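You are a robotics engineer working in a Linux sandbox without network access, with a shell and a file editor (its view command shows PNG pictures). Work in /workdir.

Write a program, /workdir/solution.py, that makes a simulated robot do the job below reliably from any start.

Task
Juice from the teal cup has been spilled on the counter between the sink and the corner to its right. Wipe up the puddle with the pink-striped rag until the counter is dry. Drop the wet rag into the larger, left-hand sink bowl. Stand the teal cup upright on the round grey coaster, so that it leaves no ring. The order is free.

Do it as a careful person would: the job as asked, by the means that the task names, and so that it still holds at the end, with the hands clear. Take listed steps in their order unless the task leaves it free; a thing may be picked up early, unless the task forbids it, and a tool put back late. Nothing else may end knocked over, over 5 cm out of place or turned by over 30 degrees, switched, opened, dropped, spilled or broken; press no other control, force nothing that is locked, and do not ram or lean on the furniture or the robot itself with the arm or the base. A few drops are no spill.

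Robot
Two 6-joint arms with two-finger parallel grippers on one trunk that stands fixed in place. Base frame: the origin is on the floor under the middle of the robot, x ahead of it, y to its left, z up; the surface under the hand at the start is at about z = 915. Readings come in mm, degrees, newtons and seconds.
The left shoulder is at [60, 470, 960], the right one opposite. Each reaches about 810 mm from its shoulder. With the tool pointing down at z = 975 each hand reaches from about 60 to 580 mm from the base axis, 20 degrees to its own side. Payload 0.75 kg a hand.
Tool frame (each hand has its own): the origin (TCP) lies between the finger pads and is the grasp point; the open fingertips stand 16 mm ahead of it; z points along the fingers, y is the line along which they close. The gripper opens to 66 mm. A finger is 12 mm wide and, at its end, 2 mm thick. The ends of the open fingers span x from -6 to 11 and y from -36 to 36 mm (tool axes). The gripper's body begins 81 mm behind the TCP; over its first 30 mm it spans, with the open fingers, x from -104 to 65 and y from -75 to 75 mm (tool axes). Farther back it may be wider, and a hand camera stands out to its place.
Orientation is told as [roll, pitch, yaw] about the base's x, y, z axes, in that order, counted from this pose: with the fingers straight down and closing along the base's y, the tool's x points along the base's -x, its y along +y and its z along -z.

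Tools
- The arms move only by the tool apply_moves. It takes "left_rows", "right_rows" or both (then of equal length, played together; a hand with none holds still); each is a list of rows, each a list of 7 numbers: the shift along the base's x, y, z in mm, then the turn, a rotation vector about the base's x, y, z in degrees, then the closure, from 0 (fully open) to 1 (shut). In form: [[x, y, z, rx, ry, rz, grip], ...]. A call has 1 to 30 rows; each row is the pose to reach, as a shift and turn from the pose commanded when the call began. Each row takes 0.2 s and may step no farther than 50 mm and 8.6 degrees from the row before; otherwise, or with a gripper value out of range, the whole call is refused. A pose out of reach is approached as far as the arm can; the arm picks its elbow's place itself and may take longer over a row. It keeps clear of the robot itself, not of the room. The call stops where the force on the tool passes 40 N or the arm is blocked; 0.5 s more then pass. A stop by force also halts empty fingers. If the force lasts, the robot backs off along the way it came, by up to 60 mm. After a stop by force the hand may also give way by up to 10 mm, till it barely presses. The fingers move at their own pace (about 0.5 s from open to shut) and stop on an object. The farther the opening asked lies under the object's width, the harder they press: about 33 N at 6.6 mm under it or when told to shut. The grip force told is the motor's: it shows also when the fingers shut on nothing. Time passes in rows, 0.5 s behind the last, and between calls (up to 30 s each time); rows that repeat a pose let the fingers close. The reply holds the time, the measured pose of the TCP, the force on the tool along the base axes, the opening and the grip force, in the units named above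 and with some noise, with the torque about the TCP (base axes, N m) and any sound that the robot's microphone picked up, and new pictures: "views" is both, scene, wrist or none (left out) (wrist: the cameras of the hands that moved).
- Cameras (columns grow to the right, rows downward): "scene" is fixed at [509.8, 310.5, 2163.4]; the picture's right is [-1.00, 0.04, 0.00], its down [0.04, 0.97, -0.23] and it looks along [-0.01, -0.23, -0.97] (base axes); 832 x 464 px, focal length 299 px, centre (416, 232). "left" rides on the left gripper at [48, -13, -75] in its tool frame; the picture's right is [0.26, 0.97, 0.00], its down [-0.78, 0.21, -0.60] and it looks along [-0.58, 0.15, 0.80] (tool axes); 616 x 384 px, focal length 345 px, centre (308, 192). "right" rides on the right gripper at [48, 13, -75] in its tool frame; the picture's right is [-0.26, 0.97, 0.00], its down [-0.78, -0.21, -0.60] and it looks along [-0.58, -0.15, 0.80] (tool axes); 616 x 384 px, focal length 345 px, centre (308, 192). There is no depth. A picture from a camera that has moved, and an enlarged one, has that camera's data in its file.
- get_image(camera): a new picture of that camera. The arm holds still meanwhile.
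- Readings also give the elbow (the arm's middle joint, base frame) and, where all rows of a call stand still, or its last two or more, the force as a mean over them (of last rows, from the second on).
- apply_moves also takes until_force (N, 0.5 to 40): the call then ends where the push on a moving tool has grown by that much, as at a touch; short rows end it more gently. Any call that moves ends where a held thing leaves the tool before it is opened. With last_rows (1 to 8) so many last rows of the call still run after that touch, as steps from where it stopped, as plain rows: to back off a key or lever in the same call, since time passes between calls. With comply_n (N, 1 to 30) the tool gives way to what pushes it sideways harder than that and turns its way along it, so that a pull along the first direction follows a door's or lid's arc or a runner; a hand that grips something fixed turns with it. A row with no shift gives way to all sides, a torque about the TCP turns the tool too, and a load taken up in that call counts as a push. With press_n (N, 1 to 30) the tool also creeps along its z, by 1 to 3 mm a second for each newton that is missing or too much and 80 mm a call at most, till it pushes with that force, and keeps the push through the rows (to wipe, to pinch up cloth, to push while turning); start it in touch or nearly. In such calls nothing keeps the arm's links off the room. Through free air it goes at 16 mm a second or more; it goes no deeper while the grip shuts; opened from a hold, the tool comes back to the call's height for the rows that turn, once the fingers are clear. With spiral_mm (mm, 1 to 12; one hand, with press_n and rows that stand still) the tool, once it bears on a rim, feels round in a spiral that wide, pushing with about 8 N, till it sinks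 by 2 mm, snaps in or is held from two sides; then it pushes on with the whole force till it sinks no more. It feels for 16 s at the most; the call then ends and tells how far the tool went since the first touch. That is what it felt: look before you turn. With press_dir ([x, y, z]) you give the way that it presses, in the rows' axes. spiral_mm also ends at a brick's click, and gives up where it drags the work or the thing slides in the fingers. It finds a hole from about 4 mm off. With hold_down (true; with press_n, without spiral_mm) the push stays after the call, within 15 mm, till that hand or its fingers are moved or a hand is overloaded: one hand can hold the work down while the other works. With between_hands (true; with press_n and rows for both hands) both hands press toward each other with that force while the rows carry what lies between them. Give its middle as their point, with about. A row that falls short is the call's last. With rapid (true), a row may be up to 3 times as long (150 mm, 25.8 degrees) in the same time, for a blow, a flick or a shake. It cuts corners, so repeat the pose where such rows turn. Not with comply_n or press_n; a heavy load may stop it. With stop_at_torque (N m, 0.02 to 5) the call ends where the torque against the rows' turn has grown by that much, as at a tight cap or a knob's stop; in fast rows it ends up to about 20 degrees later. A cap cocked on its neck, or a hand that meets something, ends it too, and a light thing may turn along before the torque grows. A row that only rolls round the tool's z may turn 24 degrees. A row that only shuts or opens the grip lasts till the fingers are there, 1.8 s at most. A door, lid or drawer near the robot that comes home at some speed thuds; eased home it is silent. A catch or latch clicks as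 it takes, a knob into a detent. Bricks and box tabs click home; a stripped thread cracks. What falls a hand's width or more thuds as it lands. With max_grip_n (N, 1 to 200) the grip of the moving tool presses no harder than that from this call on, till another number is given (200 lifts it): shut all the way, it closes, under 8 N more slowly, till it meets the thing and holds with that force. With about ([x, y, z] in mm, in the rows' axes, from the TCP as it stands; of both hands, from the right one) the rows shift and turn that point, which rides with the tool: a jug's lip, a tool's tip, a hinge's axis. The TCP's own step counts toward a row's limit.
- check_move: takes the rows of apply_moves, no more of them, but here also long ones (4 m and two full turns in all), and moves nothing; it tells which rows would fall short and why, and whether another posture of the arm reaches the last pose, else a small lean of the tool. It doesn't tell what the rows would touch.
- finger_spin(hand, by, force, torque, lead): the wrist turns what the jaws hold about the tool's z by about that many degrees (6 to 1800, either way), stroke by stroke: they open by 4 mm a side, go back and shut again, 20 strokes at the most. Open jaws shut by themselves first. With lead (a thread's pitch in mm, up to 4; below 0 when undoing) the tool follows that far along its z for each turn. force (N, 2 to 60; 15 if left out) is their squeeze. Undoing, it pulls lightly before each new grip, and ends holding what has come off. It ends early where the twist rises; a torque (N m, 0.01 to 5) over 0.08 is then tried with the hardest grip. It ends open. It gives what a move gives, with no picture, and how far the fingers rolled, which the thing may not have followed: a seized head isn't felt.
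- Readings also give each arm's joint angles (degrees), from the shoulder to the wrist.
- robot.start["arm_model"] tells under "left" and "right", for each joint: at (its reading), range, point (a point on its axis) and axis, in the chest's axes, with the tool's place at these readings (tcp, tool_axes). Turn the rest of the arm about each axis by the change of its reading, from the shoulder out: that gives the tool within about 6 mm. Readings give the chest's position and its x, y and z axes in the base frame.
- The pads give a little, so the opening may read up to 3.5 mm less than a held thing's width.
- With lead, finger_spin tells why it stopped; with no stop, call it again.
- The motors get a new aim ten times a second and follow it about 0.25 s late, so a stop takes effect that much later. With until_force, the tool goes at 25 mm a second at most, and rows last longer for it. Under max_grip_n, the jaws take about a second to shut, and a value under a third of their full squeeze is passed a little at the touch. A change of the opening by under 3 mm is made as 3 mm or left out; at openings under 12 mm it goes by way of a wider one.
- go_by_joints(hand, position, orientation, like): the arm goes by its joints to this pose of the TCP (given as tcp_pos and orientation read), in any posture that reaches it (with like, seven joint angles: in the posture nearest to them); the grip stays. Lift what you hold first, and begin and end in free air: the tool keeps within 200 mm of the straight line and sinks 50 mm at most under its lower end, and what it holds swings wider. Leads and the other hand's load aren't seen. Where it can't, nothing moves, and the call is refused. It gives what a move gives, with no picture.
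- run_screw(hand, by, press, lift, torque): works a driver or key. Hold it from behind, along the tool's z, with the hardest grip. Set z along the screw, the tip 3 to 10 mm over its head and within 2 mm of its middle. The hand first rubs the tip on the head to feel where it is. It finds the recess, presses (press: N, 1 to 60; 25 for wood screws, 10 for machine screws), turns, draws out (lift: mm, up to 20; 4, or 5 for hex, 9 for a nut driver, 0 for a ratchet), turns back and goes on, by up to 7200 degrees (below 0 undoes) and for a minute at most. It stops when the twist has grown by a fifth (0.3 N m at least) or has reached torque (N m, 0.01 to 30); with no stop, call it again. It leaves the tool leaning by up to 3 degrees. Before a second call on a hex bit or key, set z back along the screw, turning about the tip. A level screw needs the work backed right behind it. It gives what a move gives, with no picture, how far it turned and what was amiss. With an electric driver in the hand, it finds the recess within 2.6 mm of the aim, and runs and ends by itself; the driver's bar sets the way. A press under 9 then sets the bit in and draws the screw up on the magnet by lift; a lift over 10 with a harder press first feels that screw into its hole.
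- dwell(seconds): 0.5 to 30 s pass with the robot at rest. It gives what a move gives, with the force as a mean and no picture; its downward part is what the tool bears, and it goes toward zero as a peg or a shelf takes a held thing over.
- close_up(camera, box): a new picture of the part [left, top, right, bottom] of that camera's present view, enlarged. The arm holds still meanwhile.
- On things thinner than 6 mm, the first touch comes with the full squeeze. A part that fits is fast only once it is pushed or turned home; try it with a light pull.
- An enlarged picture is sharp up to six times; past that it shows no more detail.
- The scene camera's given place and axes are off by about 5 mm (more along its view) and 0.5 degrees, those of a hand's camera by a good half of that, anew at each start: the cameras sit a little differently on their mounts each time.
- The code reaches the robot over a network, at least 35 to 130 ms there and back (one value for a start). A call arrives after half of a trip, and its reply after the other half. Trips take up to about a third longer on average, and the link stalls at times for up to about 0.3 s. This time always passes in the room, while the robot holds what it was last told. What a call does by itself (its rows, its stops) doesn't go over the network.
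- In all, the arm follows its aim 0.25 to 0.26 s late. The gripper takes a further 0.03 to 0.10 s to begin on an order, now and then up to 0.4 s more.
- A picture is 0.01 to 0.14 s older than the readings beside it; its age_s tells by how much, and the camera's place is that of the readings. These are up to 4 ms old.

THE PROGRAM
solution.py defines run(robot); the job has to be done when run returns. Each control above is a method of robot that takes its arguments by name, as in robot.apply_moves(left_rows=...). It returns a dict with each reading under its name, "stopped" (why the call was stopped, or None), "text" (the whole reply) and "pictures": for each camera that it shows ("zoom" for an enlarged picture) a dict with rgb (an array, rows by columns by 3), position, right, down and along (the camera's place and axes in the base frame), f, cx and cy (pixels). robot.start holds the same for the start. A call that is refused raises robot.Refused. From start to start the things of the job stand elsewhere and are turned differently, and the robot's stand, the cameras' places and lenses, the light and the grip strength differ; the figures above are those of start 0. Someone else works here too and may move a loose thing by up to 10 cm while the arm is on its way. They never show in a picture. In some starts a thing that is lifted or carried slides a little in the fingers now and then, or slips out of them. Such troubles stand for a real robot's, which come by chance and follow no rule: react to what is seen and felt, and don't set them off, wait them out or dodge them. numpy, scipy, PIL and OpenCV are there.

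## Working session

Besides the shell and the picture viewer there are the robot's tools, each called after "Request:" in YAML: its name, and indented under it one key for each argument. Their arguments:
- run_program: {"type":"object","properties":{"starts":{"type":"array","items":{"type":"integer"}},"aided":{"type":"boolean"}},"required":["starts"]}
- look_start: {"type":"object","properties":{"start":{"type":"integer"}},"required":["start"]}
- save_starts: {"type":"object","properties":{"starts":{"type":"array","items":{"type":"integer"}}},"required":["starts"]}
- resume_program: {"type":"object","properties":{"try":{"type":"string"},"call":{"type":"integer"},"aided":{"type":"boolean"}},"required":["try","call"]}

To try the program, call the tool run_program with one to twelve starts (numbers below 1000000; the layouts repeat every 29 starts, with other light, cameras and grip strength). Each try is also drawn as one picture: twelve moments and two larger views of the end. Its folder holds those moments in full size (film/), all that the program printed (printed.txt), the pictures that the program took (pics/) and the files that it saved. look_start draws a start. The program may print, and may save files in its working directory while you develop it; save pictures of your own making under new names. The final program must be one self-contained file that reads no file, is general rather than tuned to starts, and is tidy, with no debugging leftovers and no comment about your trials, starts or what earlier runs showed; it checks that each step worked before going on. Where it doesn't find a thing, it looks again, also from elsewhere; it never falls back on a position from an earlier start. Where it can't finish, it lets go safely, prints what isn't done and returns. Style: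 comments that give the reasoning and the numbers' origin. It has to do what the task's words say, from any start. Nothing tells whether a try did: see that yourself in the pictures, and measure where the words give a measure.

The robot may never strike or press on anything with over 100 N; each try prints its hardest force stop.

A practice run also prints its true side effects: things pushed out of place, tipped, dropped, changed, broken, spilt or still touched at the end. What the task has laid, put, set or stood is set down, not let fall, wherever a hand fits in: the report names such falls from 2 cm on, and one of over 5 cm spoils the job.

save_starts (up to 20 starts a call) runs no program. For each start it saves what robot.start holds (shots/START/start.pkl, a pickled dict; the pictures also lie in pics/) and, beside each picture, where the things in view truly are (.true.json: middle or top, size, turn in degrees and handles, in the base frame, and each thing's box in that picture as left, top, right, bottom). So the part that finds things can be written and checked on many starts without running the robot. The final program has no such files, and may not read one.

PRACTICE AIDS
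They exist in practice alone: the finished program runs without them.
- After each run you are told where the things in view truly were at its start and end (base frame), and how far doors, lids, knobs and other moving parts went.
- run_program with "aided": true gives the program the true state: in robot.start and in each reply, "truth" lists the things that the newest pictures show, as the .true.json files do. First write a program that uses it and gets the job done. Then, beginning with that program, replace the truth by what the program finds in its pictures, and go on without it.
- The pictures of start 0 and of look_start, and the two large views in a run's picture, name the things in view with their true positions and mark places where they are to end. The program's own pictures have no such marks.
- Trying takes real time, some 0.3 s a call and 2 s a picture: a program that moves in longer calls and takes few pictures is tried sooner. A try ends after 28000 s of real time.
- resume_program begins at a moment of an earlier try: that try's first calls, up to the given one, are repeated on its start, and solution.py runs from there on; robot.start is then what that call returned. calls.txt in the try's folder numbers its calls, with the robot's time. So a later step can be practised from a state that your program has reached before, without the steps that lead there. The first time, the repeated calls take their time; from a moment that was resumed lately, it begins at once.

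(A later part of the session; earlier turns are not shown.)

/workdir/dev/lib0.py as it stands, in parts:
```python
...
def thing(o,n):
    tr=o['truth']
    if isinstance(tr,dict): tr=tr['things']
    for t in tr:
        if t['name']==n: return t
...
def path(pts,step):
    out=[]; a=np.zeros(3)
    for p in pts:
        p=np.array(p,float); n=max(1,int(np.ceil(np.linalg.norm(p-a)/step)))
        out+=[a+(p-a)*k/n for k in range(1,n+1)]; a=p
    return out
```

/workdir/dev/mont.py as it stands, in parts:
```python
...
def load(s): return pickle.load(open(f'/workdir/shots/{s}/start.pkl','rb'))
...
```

View /workdir/dev/a.png

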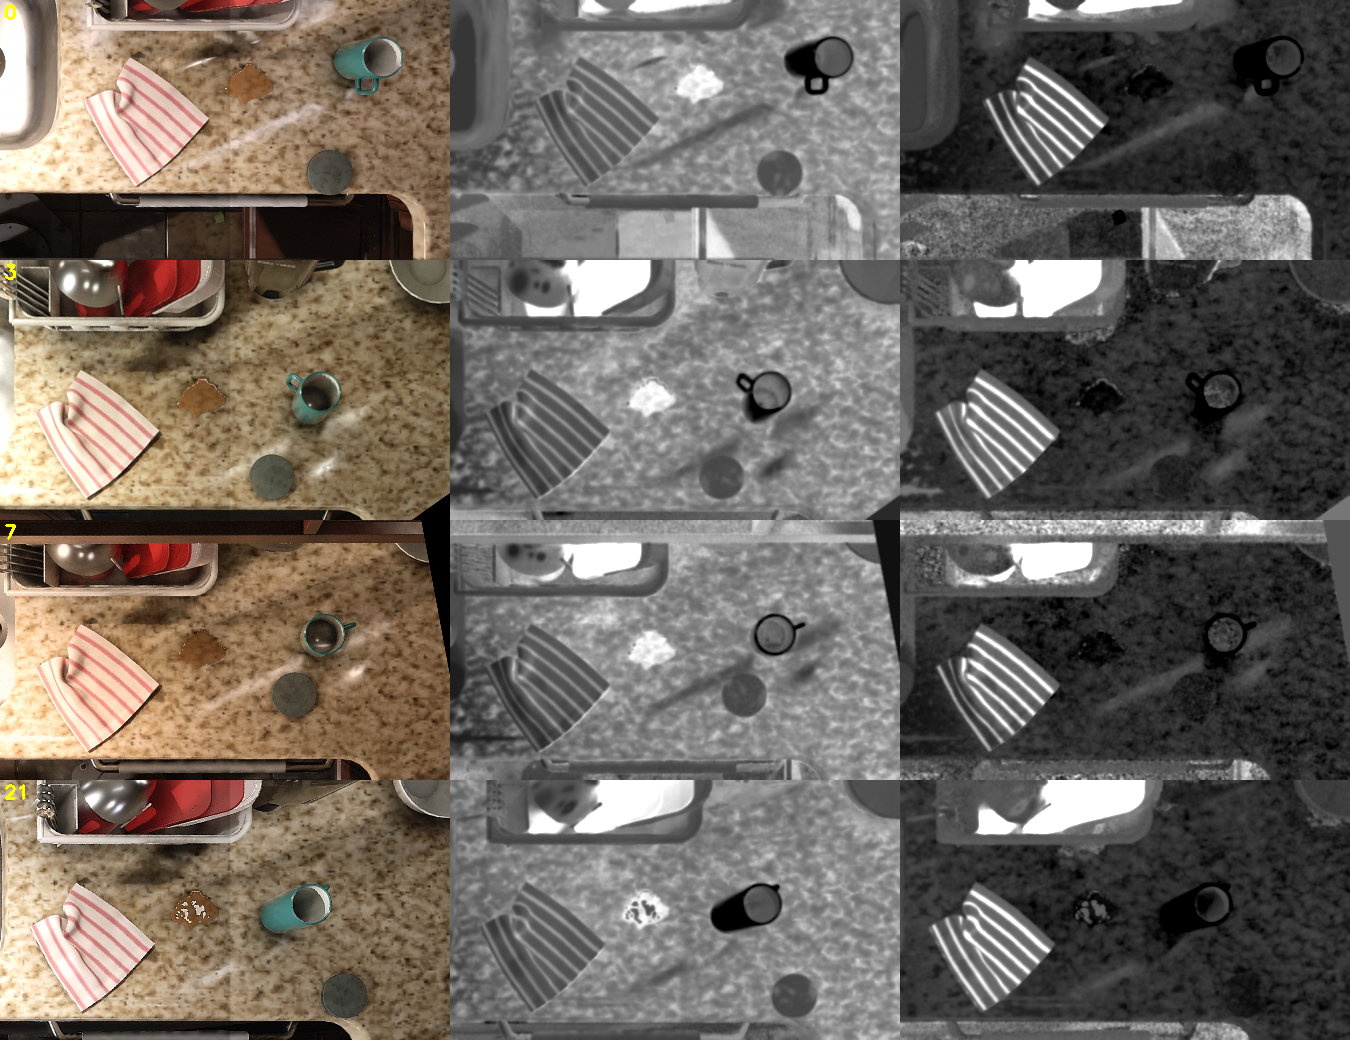

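```bash
cd /workdir
cat > dev/p1_see.py <<'E'
"""Wipe up the juice, drop the rag into the large sink bowl, stand the cup on the coaster.

The right arm moves the cup and wipes. It cannot reach the large bowl, so it hands the rag
to the left arm in the air.

All places are told in the frame of the scene camera (mm, degrees). That frame is off the
base frame by a centimetre or two, and the hands are off their readings by some degrees. So
before fine work a hand finds its own true pose, by matching the granite's speckles in its
camera with those in the scene camera.
"""
import cv2
import numpy as np
from scipy.optimize import least_squares
from scipy.spatial.transform import Rotation

# The kitchen's things, as measured in pictures of them.
COUNTER = 915.0
CUP_RADIUS, CUP_WALL, CUP_HEIGHT = 37.0, 3.5, 85.0
HANDLE_BAR = 68.0                   # from the cup's axis to the middle of the handle's outer bar
HANDLE_SPAN = (23.0, 67.0)          # heights of the handle's lower and upper bar
COASTER_RADIUS, COASTER_HEIGHT = 45.0, 6.0
# Bowls: middle (from the large bowl's middle), half sizes, corner radius, level of the floor.
LARGE_BOWL = ((0.0, 0.0), (211.0, 207.0), 125.0, 685.0)
SMALL_BOWL = ((-27.0, -375.0), (185.0, 141.0), 90.0, 725.0)

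# Where to search: the counter within reach of the right arm, and of the left arm.
RIGHT_AREA = ((180.0, -800.0), (760.0, 160.0))
LEFT_AREA = ((220.0, -120.0), (950.0, 950.0))

# The gripper, from its description.
FINGER_TIP = 16.0                   # the fingertips stand this far ahead of the TCP
FULL_OPENING = 66.0
UP = np.array([0.0, 0.0, 1.0])


# ------------------------------------------------------------------------------ geometry

def turn(vector):
    """The matrix of a rotation vector in degrees."""
    return Rotation.from_rotvec(np.asarray(vector, float), degrees=True).as_matrix()


def heading(degrees):
    """The level unit vector of an azimuth."""
    return np.array([np.cos(np.radians(degrees)), np.sin(np.radians(degrees)), 0.0])


def azimuth(vector):
    return np.degrees(np.arctan2(vector[1], vector[0]))


def wrap(degrees):
    return (degrees + 180.0) % 360.0 - 180.0


def at(place, z):
    return np.array([place[0], place[1], z], float)


def apart(a, b):
    """The distance of two places as seen from above."""
    return float(np.hypot(a[0] - b[0], a[1] - b[1]))


def around(place, radius):
    """The square area round a place."""
    return np.asarray(place[:2]) - radius, np.asarray(place[:2]) + radius


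def outside_bowl(xy, bowl):
    """Distance from a bowl's edge, below 0 inside; xy counts from the large bowl's middle."""
    middle, half, radius, _ = bowl
    q = np.abs(np.asarray(xy) - middle) - (np.array(half) - radius)
    return np.linalg.norm(np.maximum(q, 0), axis=-1) + np.minimum(q.max(axis=-1), 0) - radius


# ------------------------------------------------------------------------------ pictures

class View:
    """A picture with its camera.

    Colours are kept as logarithms, in which exposure and colour cast are mere offsets.
    The cast is the granite's own log(R/G) and log(G/B) in this camera.
    """

    def __init__(self, picture, cast):
        rgb = np.asarray(picture["rgb"], np.float32)
        red, green, blue = np.moveaxis(np.log(rgb + 6.0), 2, 0)     # +6 quiets the grain in black
        self.rgb = rgb
        self.logs = np.dstack([(red + green + blue) / 3, red - green, green - blue])
        self.free = np.ones(rgb.shape[:2], np.uint8)                # not covered by the fingers
        self.cast = np.asarray(cast, np.float32)
        self.position = np.array(picture["position"], float)
        self.axes = np.array([picture["right"], picture["down"], picture["along"]], float)
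        self.f = float(picture["f"])
        self.centre = np.array([picture["cx"], picture["cy"]]) - 0.5

    def project(self, points, error=np.zeros(6)):
        """Pixels of points, with the camera shifted and turned by error."""
        local = (np.asarray(points, float) - self.position - error[:3]) @ turn(error[3:])
        local = local @ self.axes.T
        return self.centre + self.f * local[..., :2] / np.maximum(local[..., 2:], 1.0)

    def move(self, shift, rotation):
        self.position = self.position + shift
        self.axes = self.axes @ rotation.T

    def carry_to(self, point, z):
        """Where the line of sight through a point meets the level z."""
        ray = np.asarray(point, float) - self.position
        return self.position + ray * ((z - self.position[2]) / ray[..., 2:])

    def mask_fingers(self, tcp, axes, opening):
        """Each finger is a wedge that widens from its tip till it leaves the picture."""
        for side in (-1, 1):
            near, far = side * (opening / 2 - 3), side * (opening / 2 + 24)
            tip = [(x, y, FINGER_TIP + 2) for x in (-9, 14) for y in (near, near + side * 8)]
            root = [(x, y, -35) for x in (-16, 24) for y in (near, far)]
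            tip, root = (self.project(tcp + np.array(p) @ axes.T) for p in (tip, root))
            outline = np.vstack([tip, root, root + 4 * (root - tip.mean(axis=0))])
            cv2.fillConvexPoly(self.free, cv2.convexHull(outline.astype(np.int32)), 0)

    def sample(self, points, step=0.0):
        """Light, redness and yellowness (over the granite's) at points, and which are seen."""
        pixels = self.project(points).astype(np.float32)
        u, v = pixels[..., 0], pixels[..., 1]
        distance = np.linalg.norm(points.reshape(-1, 3).mean(axis=0) - self.position)
        sigma = 0.4 * step * self.f / distance      # averages the pixels that one step spans
        logs = cv2.GaussianBlur(self.logs, (0, 0), sigma) if sigma > 0.4 else self.logs
        values = cv2.remap(logs, u, v, cv2.INTER_LINEAR, borderMode=cv2.BORDER_REPLICATE)
        values[..., 1:] -= self.cast
        return values, cv2.remap(self.free, u, v, cv2.INTER_NEAREST) > 0


class Plan:
    """Views redrawn from straight above, true to scale on the level z; rows run along x."""

    def __init__(self, views, area, z, step):
        self.low, self.z, self.step = np.asarray(area[0], float), z, step
        x, y = np.meshgrid(*(np.arange(a, b, step) for a, b in zip(*area)), indexing="ij")
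        self.points = np.dstack([x, y, np.full_like(x, z)])
        values = np.zeros(x.shape + (3,), np.float32)
        self.seen = np.zeros(x.shape, bool)
        for view in views:
            new, seen = view.sample(self.points, step)
            # Beyond 65 degrees from the vertical a pixel covers too much of the counter.
            ray = self.points - view.position
            seen &= ~self.seen & (np.hypot(ray[..., 0], ray[..., 1]) < -2.15 * ray[..., 2])
            values[seen] = new[seen]
            self.seen |= seen
        self.light, self.red, self.yellow = np.moveaxis(values, 2, 0)
        self.warm = self.red + self.yellow      # juice +0.5, granite 0 +- 0.15, slate -0.27
        self.pink = self.red - self.yellow      # the rag's stripes +0.45, granite 0 +- 0.07
        self.stone = self.seen & (np.abs(self.red) < 0.13) & (np.abs(self.pink) < 0.2)

    def blur(self, values, mm, where=None):
        """A Gaussian mean over the cells that are seen (or over those given)."""
        weight = (self.seen if where is None else where).astype(np.float32)
        total, count = (cv2.GaussianBlur(a, (0, 0), mm / self.step)
                        for a in (values.astype(np.float32) * weight, weight))
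        return total / (count + 1e-4)

    def ring_mean(self, values, inner, outer):
        """For each cell the mean on a ring round it; unseen cells count as 0."""
        n = int(outer / self.step) + 1
        radius = self.step * np.hypot(*np.mgrid[-n:n + 1, -n:n + 1])
        ring = np.clip(np.minimum(radius - inner, outer - radius) / self.step + 0.5, 0, 1)
        return cv2.filter2D((values * self.seen).astype(np.float32), -1, ring / ring.sum(),
                            borderType=cv2.BORDER_CONSTANT)

    def morph(self, values, operation, mm):
        n = int(mm / self.step) | 1
        disc = cv2.getStructuringElement(cv2.MORPH_ELLIPSE, (n, n))
        return cv2.morphologyEx(values.astype(np.float32), operation, disc)

    def peak(self, score):
        index = np.unravel_index(np.argmax(score), score.shape)
        return self.points[index].copy(), float(score[index])

    def within(self, place, radius):
        return np.linalg.norm(self.points[..., :2] - place[:2], axis=-1) < radius

    def speckles(self):
        """The granite's pattern, freed from shading and grain; sharp edges are clipped."""
        return np.clip(self.blur(self.light, 1.5) - self.blur(self.light, 7.5), -0.3, 0.3) * self.seen


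def granite_cast(views, area):
    """Granite fills most of the area's brighter part, so it gives the median colour."""
    plan = Plan(views, area, COUNTER, 6.0)
    bright = plan.seen & (plan.light > np.percentile(plan.light[plan.seen], 35))
    return views[0].cast + [np.median(plan.red[bright]), np.median(plan.yellow[bright])]


# ------------------------------------------------------------------------------ the hand's true pose

def match_patches(view, chart, reach):
    """Pairs of a pixel of the view and the place of the same speckles on the chart."""
    area = chart.low, chart.points[-1, -1, :2] + chart.step / 2
    plan = Plan([view], area, COUNTER, chart.step)
    mine, theirs = plan.speckles(), chart.speckles()
    half, slack = int(21 / plan.step), int(reach / plan.step)   # 42 mm hold a dozen speckles
    theirs = np.pad(theirs, slack)
    pixels, places = [], []
    for i in range(half, mine.shape[0] - half, 10):
        for j in range(half, mine.shape[1] - half, 10):
            patch = np.s_[i - half:i + half + 1, j - half:j + half + 1]
            if not plan.seen[patch].all() or np.std(plan.pink[patch]) > 0.1:
                continue                                        # hidden, or a coloured thing
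            window = theirs[i - half:i + half + 2 * slack + 1, j - half:j + half + 2 * slack + 1]
            fit = cv2.matchTemplate(window, mine[patch], cv2.TM_CCOEFF_NORMED)
            _, best, _, (b, a) = cv2.minMaxLoc(fit)
            if best < 0.6 or not (0 < a < 2 * slack and 0 < b < 2 * slack):
                continue
            lines = fit[a - 1:a + 2, b], fit[a, b - 1:b + 2]    # a parabola's top on each axis
            fine = [(p - r) / (2 * (p - 2 * q + r) - 1e-9) for p, q, r in lines]
            offset = (np.array([a, b]) + fine - slack) * plan.step
            pixels.append(plan.points[i, j])
            places.append(plan.points[i, j] + at(offset, 0.0))
    return view.project(np.reshape(pixels, (-1, 3))), np.reshape(places, (-1, 3))


def register(view, chart):
    """Moves the view's camera to where it truly is. Returns the matched places, or None."""
    # 54 mm cover the scene camera's error and 6 degrees at the hand; the second pass refines.
    before = view.position, view.axes
    for reach in (54.0, 9.0):
        pixels, places = match_patches(view, chart, reach)
        agree = None
        if len(pixels) >= 15:
            _, agree = cv2.findHomography(pixels, places[:, :2], cv2.RANSAC, 2.5)
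        if agree is None or agree.sum() < max(15, 0.4 * len(pixels)):
            view.position, view.axes = before
            return None
        pixels, places = pixels[agree.ravel() > 0], places[agree.ravel() > 0]
        # The weak pull towards no error (10 mm, 3 degrees) steadies a fit on few patches.
        error = least_squares(
            lambda e: np.r_[(view.project(places, e) - pixels).ravel(), e[:3] / 10, e[3:] / 3],
            np.zeros(6), loss="soft_l1").x
        view.move(error[:3], turn(error[3:]))
    return places


# ------------------------------------------------------------------------------ finding things

def tealness(red):
    """0 to 1. Redness is about -0.15 on slate and white china, and under -0.5 on the glaze."""
    return np.clip((-red - 0.25) / 0.25, 0, 1)


def find_cup(views, area, foot=COUNTER):
    """The middle of the upright cup's foot, from its teal rim round a pale inside."""
    inner = CUP_RADIUS - CUP_WALL
    for step in (1.5, 0.5):
        plan = Plan(views, area, foot + CUP_HEIGHT, step)
        teal = tealness(plan.red)
        rim, score = plan.peak(plan.ring_mean(teal, inner, CUP_RADIUS)
                               - plan.ring_mean(teal, inner - 5.5, inner - 1.5))
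        area = around(rim, CUP_RADIUS + 8)
    # A whole rim gives 0.7 to 0.9, the bare outline of the cup's side under 0.25.
    return at(rim, foot) if score > 0.3 else None


def behind_cup(view, points, cup, margin):
    """Which points lie within the outline of the cup's body in this view."""
    hidden = np.zeros(points.shape[:-1], bool)
    for height in np.linspace(0, CUP_HEIGHT, 9):
        through = view.carry_to(points, cup[2] + height)
        hidden |= np.linalg.norm(through[..., :2] - cup[:2], axis=-1) < CUP_RADIUS + margin
    return hidden


HANDLE_AZIMUTHS = np.arange(-180.0, 180.0, 5.0)


def handle_votes(view, cup):
    """For each azimuth: above 0 if the handle is seen there, below if not, 0 if it is hidden."""
    loop = [(r, z) for r in np.linspace(CUP_RADIUS + 8, HANDLE_BAR - 5, 5) for z in HANDLE_SPAN]
    loop += [(HANDLE_BAR, z) for z in np.linspace(HANDLE_SPAN[0] + 6, HANDLE_SPAN[1] - 6, 7)]
    points = np.array([[cup + r * heading(a) + z * UP for r, z in loop] for a in HANDLE_AZIMUTHS])
    values, seen = view.sample(points, 2.0)
    seen &= ~behind_cup(view, points, cup, 3.0)
    return ((2 * tealness(values[..., 1]) - 1) * seen).mean(axis=1)


def find_coaster(views, area, cup):
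    """The middle of the coaster's top, from its edge: slate within, granite without.

    The cup hides part of it when it stands on it or near it; that part counts for nothing.
    """
    for step in (1.5, 0.5):
        plan = Plan(views, area, COUNTER + COASTER_HEIGHT, step)
        red = plan.blur(plan.red, 1.0)
        slate = np.clip((-0.075 - red) / 0.05, -1, 1) * (red > -0.4)
        if cup is not None:
            slate[behind_cup(views[0], plan.points, cup, 1.5)] = 0
        middle, score = plan.peak(plan.ring_mean(slate, COASTER_RADIUS - 5, COASTER_RADIUS - 0.5)
                                  - plan.ring_mean(slate, COASTER_RADIUS + 0.5, COASTER_RADIUS + 5))
        area = around(middle, COASTER_RADIUS + 10)
    # A whole edge gives up to 2, a third of it some 0.6, glare and other things under 0.35.
    return middle if score > 0.45 else None


def juice_in(plan):
    return plan.seen & (plan.blur(plan.warm, 1.5) > 0.33) & (plan.blur(plan.pink, 1.5) < 0.12)


def find_puddle(views, area):
    """The places that the puddle covers: an orange patch with granite all round it."""
    plan = Plan(views, area, COUNTER, 1.5)
    juice = plan.morph(juice_in(plan), cv2.MORPH_OPEN, 4.0)
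    # Wooden fronts are as orange as juice, but they go on beyond a puddle's size.
    middle, score = plan.peak(plan.ring_mean(juice, 0, 35) - 2 * plan.ring_mean(juice, 60, 85)
                              - np.maximum(0.6 - plan.ring_mean(plan.stone, 60, 85), 0))
    if score < 0.2:
        return None
    # Closing bridges the white glints on the juice.
    _, labels = cv2.connectedComponents(plan.morph(juice, cv2.MORPH_CLOSE, 12.0).astype(np.uint8))
    label = np.bincount(labels[plan.within(middle, 35) & (labels > 0)]).argmax()
    return plan.points[(labels == label) & plan.within(middle, 75)]


def rag_in(plan):
    """The cells on the rag: narrow pink stripes on a pale ground, some 25 mm apart."""
    pink = plan.blur(plan.pink, 1.5) * plan.seen
    light = plan.light - np.median(plan.light[plan.seen])
    # The red lids in the rack are redder than the stripes, the wooden doors darker.
    stripes = ((plan.morph(pink, cv2.MORPH_TOPHAT, 24.0) > 0.15) & (pink > 0.24)
               & (plan.morph(plan.red, cv2.MORPH_DILATE, 9.0) < 0.65) & (light > -0.5))
    cloth = plan.morph(plan.morph(stripes, cv2.MORPH_CLOSE, 36.0), cv2.MORPH_OPEN, 20.0)
    return (cloth > 0) & plan.seen


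def find_rag(views, area, z=COUNTER + 6):
    """The places that the rag covers, as if it lay on the level z."""
    plan = Plan(views, area, z, 2.0)
    if not plan.seen.any():
        return None
    count, labels = cv2.connectedComponents(rag_in(plan).astype(np.uint8))
    if count < 2:
        return None
    cells = plan.points[labels == 1 + np.bincount(labels.ravel())[1:].argmax()]
    # Spread out it covers 250 square cm; crumpled and half hidden, a tenth of that.
    return cells if len(cells) * plan.step ** 2 > 1500 else None


def find_sink(views, area):
    """The middle of the large bowl, by fitting the outline of both bowls.

    Crossing that outline outwards, the picture turns from grey steel to yellow, brighter granite.
    """
    plan = Plan(views, area, COUNTER, 4.0)
    n = int(540 / plan.step)
    xy = np.moveaxis(np.mgrid[-n:n + 1, -n:n + 1] * plan.step, 0, 2)
    distance = np.minimum(outside_bowl(xy, LARGE_BOWL), outside_bowl(xy, SMALL_BOWL))
    line = np.exp(-(distance / 5) ** 2)
    inside = plan.morph(plan.seen, cv2.MORPH_ERODE, 30.0)
    score = 0
    for axis in (0, 1):
        outward = np.gradient(distance, plan.step, axis=axis) * line / line.sum()
        for values, rise in ((plan.light, 0.015), (plan.yellow, 0.006)):    # a clear edge, per mm
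            slope = np.gradient(plan.blur(values, 5.0), plan.step, axis=axis) / rise
            score = score + cv2.filter2D(np.clip(slope, -1, 1) * inside, -1, outward,
                                         borderType=cv2.BORDER_CONSTANT)
    middle, best = plan.peak(score)
    return middle if best > 0.3 else None
E
cat > dev/t_see.py <<'E'
import sys,pickle,time,re; sys.path.insert(0,'/workdir/dev')
src=open('/workdir/dev/p1_see.py').read()
exec(src)
np.set_printoptions(precision=1,suppress=True,linewidth=200)
from lib0 import thing, rpy
PK=[]
_pk=Plan.peak
def pk(s,sc):
    p,v=_pk(s,sc); far=~s.within(p,60); PK.append((round(v,2),round(float(sc[far].max()),2) if far.any() else None)); return p,v
Plan.peak=pk
def body(o):
    c=thing(o,'teal coffee cup'); return at(np.array(c['centre'])-18*heading(c['yaw']),915),c['yaw']
if __name__=='__main__':
  for s in [0,2,3,5,7,9,10,13,21,23,24,26]:
    L=pickle.load(open(f'/workdir/runs/008_start{s}/log.pkl','rb')); o=L[3][2]
    Z=[L[k][2]['pictures']['zoom'] for k in range(4,10)]
    cast=granite_cast([View(z,(0,0)) for z in Z[:2]],RIGHT_AREA); V=[View(z,cast) for z in Z]
    cupT,yaw=body(o); coT=np.array(thing(o,'slate coaster')['centre']); ragT=np.array(thing(o,'pink rag')['centre']); sk=np.array(thing(o,'sink')['centre'])
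    t=time.time(); PK.clear(); d=lambda a,b: None if a is None else (a-b)[:2]
    cup=find_cup(V[:2],RIGHT_AREA); cup2=find_cup([V[3]],around(cup,60))
    hv=handle_votes(V[3],cup2)
    co=find_coaster(V[:2],RIGHT_AREA,cup); co2=find_coaster([V[4]],around(co,70),cup)
    pu=find_puddle(V[:2],RIGHT_AREA); rg=find_rag(V[:2],RIGHT_AREA); si=find_sink([V[2]],LEFT_AREA)
    print(s,'cup',d(cup,cupT),d(cup2,cupT),'h %.0f %.2f'%(wrap(HANDLE_AZIMUTHS[hv.argmax()]-yaw),hv.max()),'co',d(co,coT),d(co2,coT),'pud',d(pu.mean(0),ragT),len(pu)*2.25,'rag',d(rg.mean(0),ragT),len(rg)*4,'sink',d(si,sk),'%.1fs'%(time.time()-t))
    print('    ',[PK[i] for i in (0,3,4,7,8,9)])
E
python3 dev/t_see.py
```

```text
0 cup [-10.    6.8] [-10.    5.8] h 1 0.90 co [-8.  6.] [-8.   5.5] pud [  64.1 -216.1] 4646.25 rag [-17.4  -7.6] 25640 sink [-7.  2.] 0.6s
     [(0.5, 0.18), (0.57, 0.01), (1.47, 0.77), (1.61, 0.05), (0.95, 0.08), (0.74, 0.39)]
2 cup [10.5 15.5] [11.5 14. ] h 0 0.49 co [ 7.5 15. ] [ 7.5 15. ] pud [  77.7 -205.4] 4079.25 rag [-2.1  9.5] 28532 sink [-3. 14.] 0.5s
     [(0.57, 0.16), (0.59, -0.01), (1.6, 0.61), (1.8, 0.03), (0.9, 0.13), (0.86, 0.34)]
3 cup [-13.2   2. ] [-13.2   0.5] h -1 0.35 co [-14.5   0. ] [-15.   0.] pud [  56.1 -219.1] 4349.25 rag [-12.4 -24.7] 20044 sink [-23. -14.] 0.5s
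     [(0.53, 0.16), (0.67, 0.01), (1.17, 0.64), (1.44, 0.04), (0.92, 0.16), (0.52, 0.23)]
5 cup [8.5 1.8] [ 8.5 -0.2] h -2 0.63 co [7.5 1. ] [7.5 1. ] pud [  81.6 -217.2] 4515.75 rag [ 17.6 -21. ] 19012 sink [ 9. -6.] 0.5s
     [(0.52, 0.16), (0.58, 0.01), (1.44, 0.73), (1.66, 0.03), (0.95, 0.12), (0.48, 0.24)]
7 cup [ 0.7 -1.9] [ 0.7 -1.9] h 0 0.58 co [1.  0.5] [1.  0.5] pud [  72.4 -219.6] 4513.5 rag [ -4.5 -22.5] 21936 sink [ -7. -30.] 0.4s
     [(0.7, 0.14), (0.71, -0.02), (1.3, 0.73), (1.46, 0.04), (0.95, 0.23), (0.32, 0.31)]
9 cup [-14.    3.2] [-13.    3.7] h 2 0.22 co [-14.    5.5] [-14.    5.5] pud [  57.7 -213.8] 3813.75 rag [ -4.7 -18.5] 18832 sink [-15.  -6.] 0.5s
     [(0.6, 0.14), (0.65, 0.01), (1.28, 0.69), (1.45, 0.05), (0.86, 0.16), (0.46, 0.23)]
10 cup [ 7.1 -0.6] [ 6.6 -0.1] h -1 0.04 co [ 4.5 -2.5] [ 5.  -2.5] pud [  78.9 -221.3] 4659.75 rag [ -1.4 -10.1] 26276 sink [  5. -18.] 0.5s
     [(0.56, 0.16), (0.56, -0.01), (1.42, 0.91), (1.56, 0.06), (0.97, 0.2), (0.56, 0.32)]
13 cup [-7.  3.] [-7.   0.5] h 3 0.25 co [-5.   5.5] [-5.  5.] pud [  68.1 -215.7] 4162.5 rag [-11.6   0.4] 28156 sink [-7. -2.] 0.5s
     [(0.54, 0.15), (0.58, -0.01), (1.37, 0.7), (1.57, 0.06), (0.91, 0.09), (0.79, 0.42)]
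21 cup [ 1.8 11. ] [ 1.3 11. ] h 1 -0.06 co [ 0. 18.] [ 0. 18.] pud [  72.4 -206.3] 4302.0 rag [-6.8  6.9] 27788 sink [-7. 14.] 0.5s
     [(0.61, 0.14), (0.66, 0.0), (1.58, 0.6), (1.69, 0.03), (0.73, 0.09), (0.76, 0.33)]
23 cup [16.6  5.7] [18.1  4.2] h -3 0.63 co [20.5  6. ] [21.  6.] pud [  92.2 -216.3] 4009.5 rag [12.7 -9.9] 24264 sink [17.  2.] 0.5s
     [(0.54, 0.16), (0.58, 0.0), (1.47, 0.83), (1.65, 0.05), (0.88, 0.09), (0.71, 0.3)]
24 cup [  9.  -16.8] [ 10.5 -17.3] h 2 0.23 co [  8.5 -13. ] [  8.5 -13.5] pud [  80.2 -234.4] 4151.25 rag [  2.5 -17.4] 28076 sink [  5. -22.] 0.5s
     [(0.57, 0.17), (0.59, 0.0), (1.49, 0.71), (1.7, 0.03), (0.89, 0.16), (0.76, 0.34)]
26 cup [-7.4 -6.8] [-7.9 -8.8] h 0 0.74 co [-5.5 -6. ] [-5. -6.] pud [  67. -224.] 4268.25 rag [-11.5 -11.4] 28036 sink [ -7. -10.] 0.5s
     [(0.45, 0.18), (0.53, 0.01), (1.29, 0.77), (1.49, 0.08), (0.91, 0.08), (0.74, 0.32)]
```

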